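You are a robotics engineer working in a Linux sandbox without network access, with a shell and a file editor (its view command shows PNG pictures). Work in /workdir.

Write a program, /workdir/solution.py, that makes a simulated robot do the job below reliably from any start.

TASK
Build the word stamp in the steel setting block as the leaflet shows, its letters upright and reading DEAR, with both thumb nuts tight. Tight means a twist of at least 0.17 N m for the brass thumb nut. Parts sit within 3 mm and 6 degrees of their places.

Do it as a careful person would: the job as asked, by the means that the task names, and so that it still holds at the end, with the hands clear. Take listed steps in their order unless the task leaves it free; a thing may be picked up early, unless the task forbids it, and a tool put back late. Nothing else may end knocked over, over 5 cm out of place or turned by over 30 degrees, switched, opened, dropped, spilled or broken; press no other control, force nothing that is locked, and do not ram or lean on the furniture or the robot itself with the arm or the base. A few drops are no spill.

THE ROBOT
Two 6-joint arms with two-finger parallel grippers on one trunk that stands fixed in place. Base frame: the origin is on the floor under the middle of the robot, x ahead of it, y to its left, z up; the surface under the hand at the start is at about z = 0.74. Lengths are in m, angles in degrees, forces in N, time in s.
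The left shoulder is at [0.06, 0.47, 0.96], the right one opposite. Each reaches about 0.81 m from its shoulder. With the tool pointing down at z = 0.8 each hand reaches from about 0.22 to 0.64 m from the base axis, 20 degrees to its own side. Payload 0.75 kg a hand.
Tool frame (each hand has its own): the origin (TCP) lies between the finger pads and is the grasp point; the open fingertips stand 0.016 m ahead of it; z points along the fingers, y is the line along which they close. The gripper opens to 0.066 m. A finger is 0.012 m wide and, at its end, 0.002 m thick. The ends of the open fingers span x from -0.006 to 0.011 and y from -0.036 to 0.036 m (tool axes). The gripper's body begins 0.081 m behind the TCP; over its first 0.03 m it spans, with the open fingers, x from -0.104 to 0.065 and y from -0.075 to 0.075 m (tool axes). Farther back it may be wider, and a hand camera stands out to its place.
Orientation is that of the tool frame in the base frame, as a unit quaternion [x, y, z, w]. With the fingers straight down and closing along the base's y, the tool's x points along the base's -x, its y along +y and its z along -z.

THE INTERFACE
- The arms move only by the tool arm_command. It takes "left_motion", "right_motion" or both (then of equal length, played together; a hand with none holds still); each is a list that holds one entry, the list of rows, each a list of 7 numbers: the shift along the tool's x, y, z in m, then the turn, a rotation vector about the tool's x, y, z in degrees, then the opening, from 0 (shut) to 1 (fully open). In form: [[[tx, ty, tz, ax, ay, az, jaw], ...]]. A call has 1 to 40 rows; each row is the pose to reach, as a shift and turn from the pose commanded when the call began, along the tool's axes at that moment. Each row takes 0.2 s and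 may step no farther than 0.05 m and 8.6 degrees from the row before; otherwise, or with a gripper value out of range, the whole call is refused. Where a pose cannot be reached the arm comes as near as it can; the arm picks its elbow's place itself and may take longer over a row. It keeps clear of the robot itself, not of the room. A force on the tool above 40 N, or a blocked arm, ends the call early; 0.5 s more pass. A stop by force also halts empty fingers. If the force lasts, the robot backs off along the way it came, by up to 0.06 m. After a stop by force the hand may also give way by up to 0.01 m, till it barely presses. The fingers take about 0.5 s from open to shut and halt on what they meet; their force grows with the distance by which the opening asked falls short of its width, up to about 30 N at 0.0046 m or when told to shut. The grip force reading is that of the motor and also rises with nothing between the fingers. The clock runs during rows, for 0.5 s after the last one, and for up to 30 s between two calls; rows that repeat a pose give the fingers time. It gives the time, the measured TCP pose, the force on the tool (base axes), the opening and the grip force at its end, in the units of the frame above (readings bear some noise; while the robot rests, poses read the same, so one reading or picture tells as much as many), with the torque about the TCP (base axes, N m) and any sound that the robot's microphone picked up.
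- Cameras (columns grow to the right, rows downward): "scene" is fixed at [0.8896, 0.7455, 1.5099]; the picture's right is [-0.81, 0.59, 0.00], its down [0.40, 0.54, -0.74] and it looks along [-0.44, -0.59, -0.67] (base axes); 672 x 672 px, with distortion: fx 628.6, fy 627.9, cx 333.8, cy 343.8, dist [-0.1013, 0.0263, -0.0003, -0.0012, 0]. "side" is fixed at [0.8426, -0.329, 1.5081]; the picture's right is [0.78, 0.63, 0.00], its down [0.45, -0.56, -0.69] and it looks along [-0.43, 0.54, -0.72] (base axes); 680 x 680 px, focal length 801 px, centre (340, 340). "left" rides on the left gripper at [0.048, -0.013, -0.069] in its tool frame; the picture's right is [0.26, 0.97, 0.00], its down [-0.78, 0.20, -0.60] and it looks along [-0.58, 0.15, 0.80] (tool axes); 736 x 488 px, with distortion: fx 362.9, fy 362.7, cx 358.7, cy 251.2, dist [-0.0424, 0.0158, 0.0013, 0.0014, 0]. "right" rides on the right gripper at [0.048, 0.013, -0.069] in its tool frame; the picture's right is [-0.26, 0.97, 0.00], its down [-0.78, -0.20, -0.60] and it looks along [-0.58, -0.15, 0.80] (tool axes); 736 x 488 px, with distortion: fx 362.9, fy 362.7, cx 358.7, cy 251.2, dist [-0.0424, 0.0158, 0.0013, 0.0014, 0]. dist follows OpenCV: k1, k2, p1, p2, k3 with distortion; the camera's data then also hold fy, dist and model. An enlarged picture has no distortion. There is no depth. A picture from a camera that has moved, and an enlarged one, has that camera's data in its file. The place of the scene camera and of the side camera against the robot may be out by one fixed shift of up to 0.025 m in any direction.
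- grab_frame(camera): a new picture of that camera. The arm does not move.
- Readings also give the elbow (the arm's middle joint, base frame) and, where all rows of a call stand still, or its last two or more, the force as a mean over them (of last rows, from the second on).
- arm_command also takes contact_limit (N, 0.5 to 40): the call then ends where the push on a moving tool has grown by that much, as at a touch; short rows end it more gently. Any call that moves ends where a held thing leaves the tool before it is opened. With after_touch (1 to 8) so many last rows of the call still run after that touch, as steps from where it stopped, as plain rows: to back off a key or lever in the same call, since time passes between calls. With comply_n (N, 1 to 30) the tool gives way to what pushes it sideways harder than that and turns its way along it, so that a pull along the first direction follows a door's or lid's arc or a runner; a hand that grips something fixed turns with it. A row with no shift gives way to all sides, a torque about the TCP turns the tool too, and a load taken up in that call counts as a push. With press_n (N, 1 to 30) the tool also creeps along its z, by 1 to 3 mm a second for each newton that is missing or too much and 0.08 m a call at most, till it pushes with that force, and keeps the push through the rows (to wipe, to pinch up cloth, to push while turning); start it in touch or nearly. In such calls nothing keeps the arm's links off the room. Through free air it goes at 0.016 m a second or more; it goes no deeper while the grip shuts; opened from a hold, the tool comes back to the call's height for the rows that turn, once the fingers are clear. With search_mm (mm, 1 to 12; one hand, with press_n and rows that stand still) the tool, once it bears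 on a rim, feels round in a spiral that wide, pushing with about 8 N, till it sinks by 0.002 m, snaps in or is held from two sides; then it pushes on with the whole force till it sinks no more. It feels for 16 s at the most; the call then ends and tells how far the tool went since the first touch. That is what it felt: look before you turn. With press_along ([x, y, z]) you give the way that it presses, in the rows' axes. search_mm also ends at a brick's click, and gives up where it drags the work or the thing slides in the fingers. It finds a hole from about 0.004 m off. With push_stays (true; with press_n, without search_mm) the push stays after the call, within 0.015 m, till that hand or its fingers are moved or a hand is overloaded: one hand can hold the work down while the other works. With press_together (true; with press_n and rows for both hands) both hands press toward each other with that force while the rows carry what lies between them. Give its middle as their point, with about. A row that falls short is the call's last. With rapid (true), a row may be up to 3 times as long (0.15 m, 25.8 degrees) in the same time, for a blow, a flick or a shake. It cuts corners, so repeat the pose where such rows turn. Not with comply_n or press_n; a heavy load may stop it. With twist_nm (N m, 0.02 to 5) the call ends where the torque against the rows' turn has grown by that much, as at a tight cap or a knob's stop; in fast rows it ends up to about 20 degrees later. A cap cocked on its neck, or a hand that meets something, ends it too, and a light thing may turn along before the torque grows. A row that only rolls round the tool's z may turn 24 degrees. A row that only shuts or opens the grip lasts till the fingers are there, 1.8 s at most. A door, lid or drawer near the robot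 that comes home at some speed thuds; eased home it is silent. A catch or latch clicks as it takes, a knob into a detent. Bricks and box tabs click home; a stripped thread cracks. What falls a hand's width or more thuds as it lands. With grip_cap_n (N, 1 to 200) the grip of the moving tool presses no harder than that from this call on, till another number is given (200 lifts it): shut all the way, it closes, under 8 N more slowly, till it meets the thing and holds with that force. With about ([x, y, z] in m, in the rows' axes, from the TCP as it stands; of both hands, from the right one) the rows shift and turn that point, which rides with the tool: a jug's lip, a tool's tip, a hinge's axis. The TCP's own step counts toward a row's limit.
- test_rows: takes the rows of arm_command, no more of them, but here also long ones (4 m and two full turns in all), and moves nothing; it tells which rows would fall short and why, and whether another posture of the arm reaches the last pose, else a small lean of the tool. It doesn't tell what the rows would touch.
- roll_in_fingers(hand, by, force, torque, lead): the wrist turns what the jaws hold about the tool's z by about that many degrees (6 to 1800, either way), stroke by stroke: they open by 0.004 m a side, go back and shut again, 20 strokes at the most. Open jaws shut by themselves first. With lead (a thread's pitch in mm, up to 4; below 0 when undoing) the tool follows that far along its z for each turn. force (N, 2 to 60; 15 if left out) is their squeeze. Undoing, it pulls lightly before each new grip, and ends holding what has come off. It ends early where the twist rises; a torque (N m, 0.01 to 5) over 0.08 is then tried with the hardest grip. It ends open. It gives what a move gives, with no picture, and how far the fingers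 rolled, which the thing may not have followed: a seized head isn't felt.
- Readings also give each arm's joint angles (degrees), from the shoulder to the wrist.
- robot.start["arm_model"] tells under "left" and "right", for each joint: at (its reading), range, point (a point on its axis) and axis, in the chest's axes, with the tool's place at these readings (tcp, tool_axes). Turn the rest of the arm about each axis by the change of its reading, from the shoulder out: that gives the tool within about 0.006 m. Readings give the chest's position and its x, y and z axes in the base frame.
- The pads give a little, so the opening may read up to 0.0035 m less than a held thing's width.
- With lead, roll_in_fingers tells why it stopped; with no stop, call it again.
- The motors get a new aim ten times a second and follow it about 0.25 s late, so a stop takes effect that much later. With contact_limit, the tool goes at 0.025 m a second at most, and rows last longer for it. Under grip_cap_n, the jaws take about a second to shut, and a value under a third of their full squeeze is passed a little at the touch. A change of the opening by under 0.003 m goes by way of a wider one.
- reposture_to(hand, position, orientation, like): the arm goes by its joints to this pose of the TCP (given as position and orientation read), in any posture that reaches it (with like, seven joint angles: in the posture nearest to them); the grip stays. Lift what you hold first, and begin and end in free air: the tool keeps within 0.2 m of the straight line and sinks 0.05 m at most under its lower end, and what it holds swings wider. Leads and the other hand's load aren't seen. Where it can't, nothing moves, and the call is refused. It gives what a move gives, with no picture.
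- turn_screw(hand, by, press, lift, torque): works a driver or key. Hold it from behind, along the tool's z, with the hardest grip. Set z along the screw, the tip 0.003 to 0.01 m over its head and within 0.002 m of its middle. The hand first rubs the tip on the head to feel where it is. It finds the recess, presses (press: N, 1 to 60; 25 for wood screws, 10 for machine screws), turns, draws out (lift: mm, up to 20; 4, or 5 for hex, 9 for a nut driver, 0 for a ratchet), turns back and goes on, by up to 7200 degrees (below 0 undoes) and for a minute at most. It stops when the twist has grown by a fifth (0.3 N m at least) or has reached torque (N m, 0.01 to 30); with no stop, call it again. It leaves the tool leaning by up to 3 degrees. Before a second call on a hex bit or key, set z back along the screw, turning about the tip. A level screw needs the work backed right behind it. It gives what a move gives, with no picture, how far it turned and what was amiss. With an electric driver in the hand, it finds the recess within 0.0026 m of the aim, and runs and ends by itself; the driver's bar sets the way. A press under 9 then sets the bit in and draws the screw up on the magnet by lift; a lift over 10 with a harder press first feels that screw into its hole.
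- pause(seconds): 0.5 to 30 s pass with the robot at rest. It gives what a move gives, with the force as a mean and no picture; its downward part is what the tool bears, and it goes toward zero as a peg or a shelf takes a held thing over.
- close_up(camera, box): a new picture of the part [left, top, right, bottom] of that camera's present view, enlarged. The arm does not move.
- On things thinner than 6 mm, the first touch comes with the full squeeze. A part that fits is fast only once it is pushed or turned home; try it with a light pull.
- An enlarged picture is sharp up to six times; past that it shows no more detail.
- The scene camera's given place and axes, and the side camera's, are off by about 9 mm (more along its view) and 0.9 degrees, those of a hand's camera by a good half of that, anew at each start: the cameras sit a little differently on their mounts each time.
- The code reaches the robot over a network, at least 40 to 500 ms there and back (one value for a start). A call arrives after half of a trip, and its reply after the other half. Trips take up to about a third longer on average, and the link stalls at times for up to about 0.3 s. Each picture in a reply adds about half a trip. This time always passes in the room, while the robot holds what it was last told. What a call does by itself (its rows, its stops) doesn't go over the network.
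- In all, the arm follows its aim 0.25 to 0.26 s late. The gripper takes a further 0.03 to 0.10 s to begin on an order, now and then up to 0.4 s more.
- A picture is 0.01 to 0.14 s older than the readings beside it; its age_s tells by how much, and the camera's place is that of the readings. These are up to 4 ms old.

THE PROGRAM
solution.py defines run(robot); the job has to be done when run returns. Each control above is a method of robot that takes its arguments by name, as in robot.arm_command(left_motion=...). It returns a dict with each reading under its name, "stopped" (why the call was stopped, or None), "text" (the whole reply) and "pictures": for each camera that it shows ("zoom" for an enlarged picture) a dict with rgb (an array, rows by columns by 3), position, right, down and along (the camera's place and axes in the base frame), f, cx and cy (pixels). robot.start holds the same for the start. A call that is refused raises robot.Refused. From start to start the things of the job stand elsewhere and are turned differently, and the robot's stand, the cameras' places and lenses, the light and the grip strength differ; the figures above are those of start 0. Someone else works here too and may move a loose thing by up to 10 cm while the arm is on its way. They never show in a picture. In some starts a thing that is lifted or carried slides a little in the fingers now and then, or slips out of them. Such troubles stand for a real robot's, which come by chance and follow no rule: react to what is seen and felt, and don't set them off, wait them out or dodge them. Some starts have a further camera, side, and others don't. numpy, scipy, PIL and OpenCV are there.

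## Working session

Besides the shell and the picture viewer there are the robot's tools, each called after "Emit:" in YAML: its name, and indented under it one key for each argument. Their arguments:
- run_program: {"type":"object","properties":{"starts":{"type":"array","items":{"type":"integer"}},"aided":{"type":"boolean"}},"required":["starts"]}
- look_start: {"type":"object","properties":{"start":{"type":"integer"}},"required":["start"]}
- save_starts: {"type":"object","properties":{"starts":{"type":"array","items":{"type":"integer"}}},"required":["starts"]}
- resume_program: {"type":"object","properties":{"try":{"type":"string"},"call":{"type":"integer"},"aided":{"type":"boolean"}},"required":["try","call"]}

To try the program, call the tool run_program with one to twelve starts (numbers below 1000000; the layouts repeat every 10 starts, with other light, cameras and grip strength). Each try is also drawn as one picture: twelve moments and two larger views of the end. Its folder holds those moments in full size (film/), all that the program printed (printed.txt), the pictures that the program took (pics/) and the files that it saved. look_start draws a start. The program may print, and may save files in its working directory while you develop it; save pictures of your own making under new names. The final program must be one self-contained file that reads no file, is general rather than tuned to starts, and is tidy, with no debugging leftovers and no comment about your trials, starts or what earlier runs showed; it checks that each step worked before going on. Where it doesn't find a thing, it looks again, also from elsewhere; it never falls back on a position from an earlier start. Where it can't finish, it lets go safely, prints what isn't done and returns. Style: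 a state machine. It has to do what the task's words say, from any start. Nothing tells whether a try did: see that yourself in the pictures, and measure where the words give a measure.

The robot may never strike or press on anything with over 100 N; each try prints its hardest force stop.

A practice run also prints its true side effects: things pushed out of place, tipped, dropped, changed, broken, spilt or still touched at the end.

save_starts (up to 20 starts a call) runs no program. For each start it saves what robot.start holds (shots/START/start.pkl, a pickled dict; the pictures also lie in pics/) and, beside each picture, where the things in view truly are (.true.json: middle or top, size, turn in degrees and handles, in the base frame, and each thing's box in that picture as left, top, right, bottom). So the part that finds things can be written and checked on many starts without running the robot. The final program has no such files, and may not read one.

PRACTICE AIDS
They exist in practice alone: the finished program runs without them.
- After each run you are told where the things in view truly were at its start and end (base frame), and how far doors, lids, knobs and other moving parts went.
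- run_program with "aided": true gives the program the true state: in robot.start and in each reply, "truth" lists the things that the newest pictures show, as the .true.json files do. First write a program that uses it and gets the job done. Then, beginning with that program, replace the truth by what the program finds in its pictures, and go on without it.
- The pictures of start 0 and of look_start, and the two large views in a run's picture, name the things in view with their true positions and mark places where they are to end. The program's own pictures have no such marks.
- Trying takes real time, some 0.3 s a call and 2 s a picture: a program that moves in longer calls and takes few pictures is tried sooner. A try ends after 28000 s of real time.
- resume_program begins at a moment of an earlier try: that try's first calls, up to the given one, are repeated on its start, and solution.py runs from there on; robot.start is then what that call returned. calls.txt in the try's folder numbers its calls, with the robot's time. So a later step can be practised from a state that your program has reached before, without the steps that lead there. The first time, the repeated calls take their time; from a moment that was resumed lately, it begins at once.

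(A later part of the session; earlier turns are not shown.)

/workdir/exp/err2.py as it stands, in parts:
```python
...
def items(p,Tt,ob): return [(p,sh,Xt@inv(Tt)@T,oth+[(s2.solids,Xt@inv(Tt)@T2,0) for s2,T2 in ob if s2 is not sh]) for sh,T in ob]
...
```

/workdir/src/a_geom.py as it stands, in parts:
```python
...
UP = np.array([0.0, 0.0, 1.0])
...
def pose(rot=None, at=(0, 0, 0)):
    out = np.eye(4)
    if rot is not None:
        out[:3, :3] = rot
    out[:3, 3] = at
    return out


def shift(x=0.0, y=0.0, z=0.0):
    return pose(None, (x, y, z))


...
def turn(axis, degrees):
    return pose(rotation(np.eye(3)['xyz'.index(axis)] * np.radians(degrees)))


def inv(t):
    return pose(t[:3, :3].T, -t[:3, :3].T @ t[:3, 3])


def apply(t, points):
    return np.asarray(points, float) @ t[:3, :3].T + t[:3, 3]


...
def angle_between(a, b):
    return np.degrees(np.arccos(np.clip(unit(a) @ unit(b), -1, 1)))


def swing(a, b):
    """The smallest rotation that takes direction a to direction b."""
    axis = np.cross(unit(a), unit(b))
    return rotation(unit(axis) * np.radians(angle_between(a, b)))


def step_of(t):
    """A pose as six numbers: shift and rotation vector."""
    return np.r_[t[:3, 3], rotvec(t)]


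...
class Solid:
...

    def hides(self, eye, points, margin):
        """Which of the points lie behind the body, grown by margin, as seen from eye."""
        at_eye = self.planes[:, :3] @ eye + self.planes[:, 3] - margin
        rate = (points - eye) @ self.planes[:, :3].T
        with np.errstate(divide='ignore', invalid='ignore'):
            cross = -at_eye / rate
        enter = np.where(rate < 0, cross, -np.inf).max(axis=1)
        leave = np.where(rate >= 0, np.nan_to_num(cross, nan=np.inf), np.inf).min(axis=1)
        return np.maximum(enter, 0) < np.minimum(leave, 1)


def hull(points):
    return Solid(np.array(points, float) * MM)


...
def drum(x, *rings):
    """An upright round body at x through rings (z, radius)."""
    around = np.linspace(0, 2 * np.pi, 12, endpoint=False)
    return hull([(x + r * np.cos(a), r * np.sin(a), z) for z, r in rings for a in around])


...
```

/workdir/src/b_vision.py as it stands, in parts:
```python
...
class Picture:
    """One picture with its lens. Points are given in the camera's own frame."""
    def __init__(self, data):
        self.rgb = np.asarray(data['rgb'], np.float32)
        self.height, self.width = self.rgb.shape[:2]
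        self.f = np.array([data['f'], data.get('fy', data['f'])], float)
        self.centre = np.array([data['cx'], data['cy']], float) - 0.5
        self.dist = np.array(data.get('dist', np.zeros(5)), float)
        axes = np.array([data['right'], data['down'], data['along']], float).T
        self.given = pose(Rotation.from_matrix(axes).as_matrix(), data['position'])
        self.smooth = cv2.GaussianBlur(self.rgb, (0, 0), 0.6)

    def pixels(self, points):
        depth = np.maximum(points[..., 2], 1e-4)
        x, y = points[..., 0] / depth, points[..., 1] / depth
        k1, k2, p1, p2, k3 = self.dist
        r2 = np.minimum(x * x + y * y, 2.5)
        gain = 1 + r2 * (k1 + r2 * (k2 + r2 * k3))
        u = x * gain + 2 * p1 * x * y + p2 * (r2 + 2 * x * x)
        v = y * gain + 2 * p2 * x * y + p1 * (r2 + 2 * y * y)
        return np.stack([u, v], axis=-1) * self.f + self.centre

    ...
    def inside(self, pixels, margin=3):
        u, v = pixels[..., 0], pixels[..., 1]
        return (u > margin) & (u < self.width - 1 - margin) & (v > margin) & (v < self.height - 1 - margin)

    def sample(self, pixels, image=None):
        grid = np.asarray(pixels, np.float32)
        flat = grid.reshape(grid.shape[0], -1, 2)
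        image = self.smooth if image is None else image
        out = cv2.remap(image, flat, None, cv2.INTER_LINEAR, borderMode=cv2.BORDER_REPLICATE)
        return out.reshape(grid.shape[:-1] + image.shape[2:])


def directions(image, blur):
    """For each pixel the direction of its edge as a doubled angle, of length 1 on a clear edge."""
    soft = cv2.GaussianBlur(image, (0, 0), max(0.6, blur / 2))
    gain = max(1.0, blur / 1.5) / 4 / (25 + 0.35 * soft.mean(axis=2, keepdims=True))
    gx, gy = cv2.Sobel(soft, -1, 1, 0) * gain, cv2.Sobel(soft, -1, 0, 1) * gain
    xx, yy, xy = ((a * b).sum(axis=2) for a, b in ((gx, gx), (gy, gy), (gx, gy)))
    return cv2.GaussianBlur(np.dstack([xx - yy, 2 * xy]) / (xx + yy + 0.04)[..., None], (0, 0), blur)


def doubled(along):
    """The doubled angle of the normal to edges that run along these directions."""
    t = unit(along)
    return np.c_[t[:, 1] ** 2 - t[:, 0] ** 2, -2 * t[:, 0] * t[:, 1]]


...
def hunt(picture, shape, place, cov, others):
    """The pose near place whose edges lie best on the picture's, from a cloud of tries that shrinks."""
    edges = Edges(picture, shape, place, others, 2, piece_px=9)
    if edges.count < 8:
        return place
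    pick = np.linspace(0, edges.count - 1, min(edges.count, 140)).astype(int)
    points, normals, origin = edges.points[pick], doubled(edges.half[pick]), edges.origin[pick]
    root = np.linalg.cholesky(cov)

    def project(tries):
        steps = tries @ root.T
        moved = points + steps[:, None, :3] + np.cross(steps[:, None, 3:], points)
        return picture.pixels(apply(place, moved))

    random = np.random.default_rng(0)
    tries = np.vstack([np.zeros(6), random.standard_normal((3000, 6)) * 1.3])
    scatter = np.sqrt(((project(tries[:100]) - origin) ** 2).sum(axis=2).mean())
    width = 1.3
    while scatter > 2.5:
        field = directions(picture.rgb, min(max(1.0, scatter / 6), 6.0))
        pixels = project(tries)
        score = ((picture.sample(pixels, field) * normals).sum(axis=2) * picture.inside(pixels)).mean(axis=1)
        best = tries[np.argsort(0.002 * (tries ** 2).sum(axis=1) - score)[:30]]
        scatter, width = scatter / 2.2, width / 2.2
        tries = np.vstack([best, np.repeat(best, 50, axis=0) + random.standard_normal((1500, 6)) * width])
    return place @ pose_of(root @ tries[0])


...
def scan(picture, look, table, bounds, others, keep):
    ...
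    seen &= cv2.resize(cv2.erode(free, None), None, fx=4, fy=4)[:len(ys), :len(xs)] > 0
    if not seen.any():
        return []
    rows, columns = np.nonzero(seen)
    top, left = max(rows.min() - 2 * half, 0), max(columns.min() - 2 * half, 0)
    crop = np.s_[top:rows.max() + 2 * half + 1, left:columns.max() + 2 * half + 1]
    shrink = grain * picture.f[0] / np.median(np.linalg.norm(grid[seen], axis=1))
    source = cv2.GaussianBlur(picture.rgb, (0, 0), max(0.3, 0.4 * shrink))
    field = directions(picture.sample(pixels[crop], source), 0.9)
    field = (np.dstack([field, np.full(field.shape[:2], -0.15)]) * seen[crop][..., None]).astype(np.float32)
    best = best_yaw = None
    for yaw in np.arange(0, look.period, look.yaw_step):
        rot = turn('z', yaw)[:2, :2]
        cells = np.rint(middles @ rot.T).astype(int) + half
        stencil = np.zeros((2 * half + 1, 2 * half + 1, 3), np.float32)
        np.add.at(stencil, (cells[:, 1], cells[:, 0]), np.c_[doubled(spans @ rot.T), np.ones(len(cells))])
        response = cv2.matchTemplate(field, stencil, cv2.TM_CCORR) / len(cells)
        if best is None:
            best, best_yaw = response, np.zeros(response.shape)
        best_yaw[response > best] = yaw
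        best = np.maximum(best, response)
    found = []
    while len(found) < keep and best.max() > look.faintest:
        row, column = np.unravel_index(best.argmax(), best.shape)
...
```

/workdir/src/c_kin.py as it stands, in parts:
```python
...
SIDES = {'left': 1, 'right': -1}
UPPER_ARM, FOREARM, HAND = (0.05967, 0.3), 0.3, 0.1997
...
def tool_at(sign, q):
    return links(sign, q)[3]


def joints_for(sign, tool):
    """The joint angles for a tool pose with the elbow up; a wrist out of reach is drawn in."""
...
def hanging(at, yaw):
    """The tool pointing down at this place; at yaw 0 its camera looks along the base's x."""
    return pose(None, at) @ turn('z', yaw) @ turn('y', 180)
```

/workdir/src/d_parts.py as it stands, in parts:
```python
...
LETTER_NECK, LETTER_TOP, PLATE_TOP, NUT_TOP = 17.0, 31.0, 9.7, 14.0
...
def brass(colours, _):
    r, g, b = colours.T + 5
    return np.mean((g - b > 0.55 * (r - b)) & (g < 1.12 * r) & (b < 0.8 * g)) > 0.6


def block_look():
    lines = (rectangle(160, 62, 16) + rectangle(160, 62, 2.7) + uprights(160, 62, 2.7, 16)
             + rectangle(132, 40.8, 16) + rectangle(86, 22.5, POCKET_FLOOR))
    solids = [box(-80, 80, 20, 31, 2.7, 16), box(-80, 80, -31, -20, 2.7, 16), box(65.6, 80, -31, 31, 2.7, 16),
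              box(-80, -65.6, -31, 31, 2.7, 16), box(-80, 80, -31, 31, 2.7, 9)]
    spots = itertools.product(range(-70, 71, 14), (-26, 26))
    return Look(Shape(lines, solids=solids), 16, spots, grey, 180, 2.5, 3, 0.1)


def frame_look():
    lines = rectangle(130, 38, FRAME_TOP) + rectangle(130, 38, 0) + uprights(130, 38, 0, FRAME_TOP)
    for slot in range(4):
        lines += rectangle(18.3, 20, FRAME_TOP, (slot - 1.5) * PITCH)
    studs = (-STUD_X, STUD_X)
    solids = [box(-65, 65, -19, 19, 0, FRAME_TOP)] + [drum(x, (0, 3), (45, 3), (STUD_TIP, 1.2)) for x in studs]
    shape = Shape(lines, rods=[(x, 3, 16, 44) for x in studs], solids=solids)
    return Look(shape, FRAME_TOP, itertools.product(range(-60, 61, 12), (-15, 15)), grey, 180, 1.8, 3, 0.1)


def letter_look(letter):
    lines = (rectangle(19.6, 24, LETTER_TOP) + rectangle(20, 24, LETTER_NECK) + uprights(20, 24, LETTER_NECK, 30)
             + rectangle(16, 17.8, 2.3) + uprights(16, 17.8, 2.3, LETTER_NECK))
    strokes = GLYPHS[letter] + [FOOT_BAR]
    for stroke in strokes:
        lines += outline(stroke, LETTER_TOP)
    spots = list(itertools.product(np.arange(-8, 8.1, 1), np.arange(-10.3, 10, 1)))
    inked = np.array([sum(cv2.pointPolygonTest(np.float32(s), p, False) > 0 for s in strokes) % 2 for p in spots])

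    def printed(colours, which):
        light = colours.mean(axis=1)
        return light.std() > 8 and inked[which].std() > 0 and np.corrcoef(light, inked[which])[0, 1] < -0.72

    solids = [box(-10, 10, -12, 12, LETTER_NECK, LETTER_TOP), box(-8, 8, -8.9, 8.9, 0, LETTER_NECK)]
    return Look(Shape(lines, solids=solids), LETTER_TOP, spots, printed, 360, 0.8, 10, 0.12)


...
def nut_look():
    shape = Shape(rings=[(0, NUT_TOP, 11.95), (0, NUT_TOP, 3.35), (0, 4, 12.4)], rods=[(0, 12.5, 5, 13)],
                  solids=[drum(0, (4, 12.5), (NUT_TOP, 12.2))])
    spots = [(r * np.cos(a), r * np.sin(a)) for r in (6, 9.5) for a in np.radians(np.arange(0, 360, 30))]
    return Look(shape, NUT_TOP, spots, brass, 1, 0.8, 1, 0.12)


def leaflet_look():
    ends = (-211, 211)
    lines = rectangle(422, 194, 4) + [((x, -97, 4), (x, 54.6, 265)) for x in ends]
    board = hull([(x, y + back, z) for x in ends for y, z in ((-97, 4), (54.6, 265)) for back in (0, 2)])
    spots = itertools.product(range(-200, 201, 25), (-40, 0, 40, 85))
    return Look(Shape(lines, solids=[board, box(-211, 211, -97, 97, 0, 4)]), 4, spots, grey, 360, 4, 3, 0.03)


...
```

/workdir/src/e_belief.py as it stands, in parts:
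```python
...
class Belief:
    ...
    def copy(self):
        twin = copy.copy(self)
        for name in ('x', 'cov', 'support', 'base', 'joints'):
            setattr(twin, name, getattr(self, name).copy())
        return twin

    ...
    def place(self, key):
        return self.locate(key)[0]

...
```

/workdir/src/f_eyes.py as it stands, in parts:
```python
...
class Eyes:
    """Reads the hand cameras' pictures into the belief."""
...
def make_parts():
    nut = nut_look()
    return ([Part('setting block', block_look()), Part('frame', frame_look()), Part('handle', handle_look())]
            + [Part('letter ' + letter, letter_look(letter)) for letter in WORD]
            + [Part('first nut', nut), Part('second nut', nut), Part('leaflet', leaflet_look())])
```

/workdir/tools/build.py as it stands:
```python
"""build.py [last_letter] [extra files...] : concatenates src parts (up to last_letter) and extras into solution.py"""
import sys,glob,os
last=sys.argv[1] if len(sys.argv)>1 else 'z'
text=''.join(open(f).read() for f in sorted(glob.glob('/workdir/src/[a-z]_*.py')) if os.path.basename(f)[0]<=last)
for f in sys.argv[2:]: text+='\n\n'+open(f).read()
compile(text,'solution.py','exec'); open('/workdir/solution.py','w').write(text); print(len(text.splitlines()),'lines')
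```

View /workdir/view/a.png

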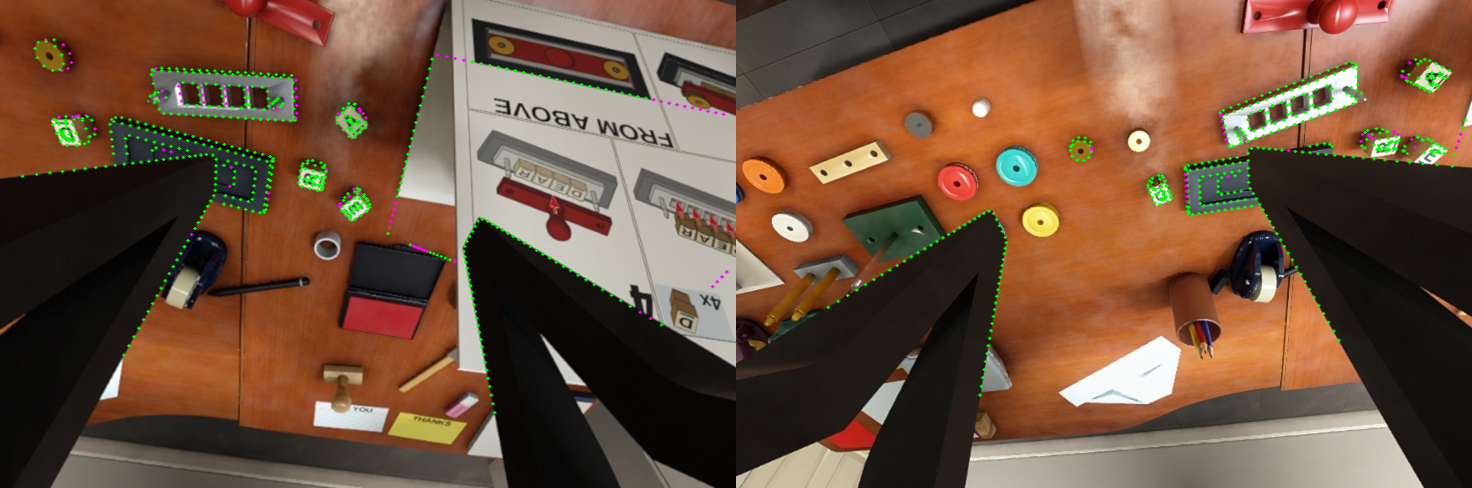

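```bash
cd /workdir; python - <<'E'
p='/workdir/src/b_vision.py'; s=open(p).read()
a=s.index('def directions('); b=s.index('def doubled(')
s=s[:a]+'''def directions(image, blur):
    """For each pixel the direction of its edge as a doubled angle, of length 1 on a clear edge."""
    soft = cv2.GaussianBlur(image, (0, 0), max(0.6, blur / 2))
    add = np.ones((1, 3))
    gain = (max(1.0, blur / 1.5) / 4 / (25 + 0.12 * cv2.transform(soft, add))) ** 2
    gx, gy = cv2.Sobel(soft, -1, 1, 0), cv2.Sobel(soft, -1, 0, 1)
    xx, yy, xy = (cv2.transform(a * b, add) * gain for a, b in ((gx, gx), (gy, gy), (gx, gy)))
    total = xx + yy + 0.04
    return cv2.GaussianBlur(cv2.merge([(xx - yy) / total, 2 * xy / total]), (0, 0), blur)


'''+s[b:]
s=s.replace('''    field = directions(picture.sample(pixels[crop], source), 0.9)
    field = (np.dstack([field, np.full(field.shape[:2], -0.15)]) * seen[crop][..., None]).astype(np.float32)
''','''    field = directions(picture.sample(pixels[crop], source), 0.8) * seen[crop][..., None]
''').replace("2 * half + 1, 3), np.float32)","2 * half + 1, 2), np.float32)").replace("np.c_[doubled(spans @ rot.T), np.ones(len(cells))])","doubled(spans @ rot.T))")
s=s.replace('''        steps = tries @ root.T
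        moved = points + steps[:, None, :3] + np.cross(steps[:, None, 3:], points)
        return picture.pixels(apply(place, moved))
''','''        moved = (tries @ root.T @ levers).reshape(len(tries), -1, 3) + apply(place, points)
        return picture.pixels(moved.astype(np.float32))
''').replace('''    root = np.linalg.cholesky(cov)
''','''    root = np.linalg.cholesky(cov)
    levers = np.array([((d[:3] + np.cross(d[3:], points)) @ place[:3, :3].T).ravel() for d in np.eye(6)])
''').replace("score = ((picture.sample(pixels, field) * normals).sum(axis=2) * picture.inside(pixels)).mean(axis=1)",
"found = picture.sample(pixels, field) * picture.inside(pixels)[..., None]\n        score = found.reshape(len(tries), -1) @ normals.ravel() / len(points)")
s=s.replace("self.dist = np.array(data.get('dist', np.zeros(5)), float)","self.dist = np.array(data.get('dist', np.zeros(5)), float)").replace("k1, k2, p1, p2, k3 = self.dist","k1, k2, p1, p2, k3 = self.dist.tolist()")
open(p,'w').write(s)
p='/workdir/src/d_parts.py'; s=open(p).read()
s=s.replace("printed, 360, 0.8, 10, 0.12)","printed, 360, 1.0, 12, 0.15)").replace("brass, 1, 0.8, 1, 0.12)","brass, 1, 1.0, 1, 0.2)").replace("180, 2.5, 3, 0.1)","180, 2.5, 3, 0.13)").replace("180, 1.8, 3, 0.1)","180, 2.0, 3, 0.13)").replace("360, 4, 3, 0.03)","360, 5, 3, 0.06)")
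s=s.replace("return np.mean((g - b > 0.55 * (r - b)) & (g < 1.12 * r) & (b < 0.8 * g)) > 0.6","return np.mean((g - b > 0.55 * (r - b)) & (g < 1.12 * r) & (b < 0.92 * g)) > 0.6")
s=s.replace("solids=[drum(0, (4, 12.5), (NUT_TOP, 12.2))])","solids=[drum(0, (4, 12.3), (NUT_TOP, 12.0))])")
open(p,'w').write(s)
p='/workdir/src/a_geom.py'; s=open(p).read()
a=s.index('    def hides('); b=s.index('def hull(')
s=s[:a]+'''    def hides(self, eye, points, margin):
        """Which of the points lie behind the body, grown by margin, as seen from eye."""
        at_eye = self.planes[:, :3] @ eye + self.planes[:, 3] - margin
        rate = self.planes[:, :3] @ (points - eye).T + 1e-12
        cross = -at_eye[:, None] / rate
        return np.where(rate < 0, cross, 0).max(axis=0) < np.where(rate > 0, np.minimum(cross, 1), 1).min(axis=0)


'''+s[b:]
open(p,'w').write(s)
E
cat > src/g_arm.py <<'E'


# ---------------------------------------------------------------- moving

SAG = np.array([0.0, -1.13, -0.38, 0.0, 0.0, 0.0])
PLAY = np.array([0.12, 0.72, 0.33, 0.09, 0.1, 0.22])
FULL_OPENING = 0.066


class Trouble(Exception):
    """A step didn't work as it should."""


def line(sign, start, end, step=0.02):
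    """Joint angles along the straight way from start to end, with the wrist kept within its range."""
    a, b = tool_at(sign, start)[:3, 3], tool_at(sign, end)[:3, 3]
    count = int(max(np.linalg.norm(b - a) / step, np.abs(end - start).max() / (step * 400))) + 1
    shares = np.arange(1, count) / count
    return [joints_for(sign, pose(tool_at(sign, start + s * (end - start))[:3, :3], a + s * (b - a)))
            for s in shares] + [end]


class Arm:
    """One arm, led joint by joint so that its sag and the play of its friction are made up for."""

    def __init__(self, robot, side):
        self.robot, self.side, self.sign = robot, side, SIDES[side]
        self.sag, self.way = SAG.copy(), np.zeros(6)
        self.jaw = FULL_OPENING
        self.read(robot.start)
        self.aim = self.q + SAG

    def read(self, reply):
        side = self.side
        self.reply = reply
        self.tool = pose(Rotation.from_quat(reply[side + '_orientation']).as_matrix(), reply[side + '_position'])
        self.q = joints_for(self.sign, self.tool)
        self.opening = reply[side + '_gripper_width']
        self.push = reply.get(side + '_mean force', reply[side + '_ft_force'])[2]

    def call(self, control, **arguments):
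        try:
            self.read(getattr(self.robot, control)(**arguments))
        except self.robot.Refused as refusal:
            raise Trouble(f'{control} was refused: {refusal}')
        return self.reply

    def rows(self, steps, **options):
        """Plays rows given as poses from the present aim; tells why they were stopped, if they were."""
        jaw = float(np.clip(self.jaw / FULL_OPENING, 0, 1))
        rows = [[*step[:3].tolist(), *np.degrees(step[3:]).tolist(), jaw] for step in steps]
        return self.call('arm_command', **{self.side + '_motion': [rows]}, **options)['stopped']

    def anchor(self, q):
        """Goes to joint angles q through free air, after which the aim is known exactly."""
        tool = tool_at(self.sign, q + SAG)
        self.call('reposture_to', hand=self.side, position=tool[:3, 3].tolist(),
                  orientation=Rotation.from_matrix(tool[:3, :3]).as_quat().tolist(),
                  like=np.insert(q, 2, 0.0).tolist())
        self.aim, self.sag = q + SAG, SAG.copy()
        self.way = np.sign(self.aim - self.sag - self.q)

    def lost_aim(self):
        """After the robot has moved its aim by itself, it lies about where the arm rests."""
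        self.aim = self.q + self.sag + self.way * PLAY

    def follow(self, path, rest=2, **options):
        """Leads the arm along a path of joint readings; tells why it was stopped, if it was."""
        aims, turning_point = [self.aim], self.q.copy()
        led = np.zeros(6, bool)
        for q in path:
            moved = np.abs(q - turning_point) > 0.03
            self.way = np.where(moved, np.sign(q - turning_point), self.way)
            turning_point = np.where(moved, q, turning_point)
            led |= moved
            aims += line(self.sign, aims[-1], np.where(led, q + self.sag + self.way * PLAY, self.aim), 0.04)
        aims = [self.aim] + self.paced(aims) + [aims[-1]] * rest
        while len(aims) > 1:
            back = inv(tool_at(self.sign, aims[0]))
            steps = [step_of(back @ tool_at(self.sign, aim)) for aim in aims[1:41]]
            count = next((i for i, step in enumerate(steps) if np.linalg.norm(step[3:]) > 2.8), len(steps))
            stopped = self.rows(steps[:count], **options)
            aims = aims[count:]
            self.aim = aims[0]
            if stopped:
                self.lost_aim()
                return stopped
        self.sag += 0.7 * led * np.clip(self.aim - self.q - self.sag - self.way * PLAY, -1, 1)
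        return None

    def paced(self, aims):
        """The aims as rows of an even pace that starts and ends gently."""
        tools = [tool_at(self.sign, aim) for aim in aims]
        steps = [step_of(inv(a) @ b) for a, b in zip(tools, tools[1:])]
        costs = [max(np.linalg.norm(s[:3]) / 0.035, np.degrees(np.linalg.norm(s[3:])) / 7.5) + 1e-6 for s in steps]
        marks = np.r_[0, np.cumsum(costs)]
        times = np.linspace(0, 1, int(1.3 * marks[-1] + 1.5 * np.sqrt(marks[-1])) + 2)[1:]
        along = marks[-1] * (0.5 * times + 0.5 * times ** 2 * (3 - 2 * times))
        return list(np.array([np.interp(along, marks, joint) for joint in np.array(aims).T]).T)

    def grip(self, opening, **options):
        self.jaw = opening
        self.rows([np.zeros(6)] * 3, **options)

    def picture(self, box=None):
        if box is None:
            return Picture(self.robot.grab_frame(camera=self.side)['pictures'][self.side])
        return Picture(self.robot.close_up(camera=self.side, box=box)['pictures']['zoom'])
E
cat > exp/m2.py <<'E'
import pickle,time
def run(robot):
    np.set_printoptions(precision=2,suppress=True,linewidth=170)
    parts=make_parts(); E=Eyes(parts); A={s:Arm(robot,s) for s in SIDES}; L,R=A['left'],A['right']
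    def shot(a,name):
        pic=robot.grab_frame(camera=a.side)['pictures'][a.side]
        pickle.dump(dict(pic=pic,r={k:v for k,v in a.reply.items() if k!='pictures'},side=a.side),open(name+'.pkl','wb'))
    def go(a,at,yaw,pitch=0): 
        r=a.follow(line(a.sign,a.q,joints_for(a.sign,hanging(at,yaw)@turn('y',pitch))),rest=3)
        if r: print(r)
    R.anchor(joints_for(-1,hanging((.28,-.34,1.07),15)))
    L.anchor(joints_for(1,hanging((*L.tool[:2,3],1.07),0)))
    for k,(at,yaw,pitch) in enumerate((((.27,.05,1.02),-15,0),((.28,.19,1.04),-15,0),((.36,.10,1.0),60,0),((.29,-.05,.98),-15,0))):
        go(L,at,yaw,pitch); shot(L,'s%d'%k)
    go(L,(.27,.2,1.08),-15); go(L,(.27,.36,1.1),-15)
    for k,(at,yaw,pitch) in enumerate((((.27,-.08,1.0),15,0),((.36,-.03,.98),-50,0))):
        go(R,at,yaw,pitch); shot(R,'s%d'%(k+4))
    rng=np.random.default_rng(0); n=0
    for k in range(6):
        G=hanging((rng.uniform(.3,.45),rng.uniform(-.15,-.02),rng.uniform(.87,.92)),rng.uniform(-90,70)); out=''
        R.follow(line(-1,R.q,joints_for(-1,G)),rest=3)
        for i in range(9):
            if i>=4: G=shift(z=-.0025)@G
            e=(R.tool-G)[:3,3]*1e3; out+=' %.1f,%.1f,%.1f'%tuple(e) if i<4 else ''
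            g=G.copy()
            if i<4 and abs(e[2])<1: g[2,3]=R.tool[2,3]
            w=(R.tool[:3,3]-HAND*R.tool[:3,2])-g[:3,3]; w[2]=HAND
            if angle_between(w,UP)<.8: g[:3,:3]=swing(UP,w)@g[:3,:3]
            R.follow([joints_for(-1,g)])
            if i>=3: out+=(' |' if i==3 else '')+' %.1f,%.1f,%.1f'%tuple((R.tool-G)[:3,3]*1e3)
        print(out)
E
python tools/build.py g exp/m2.py
```

```text
981 lines
```

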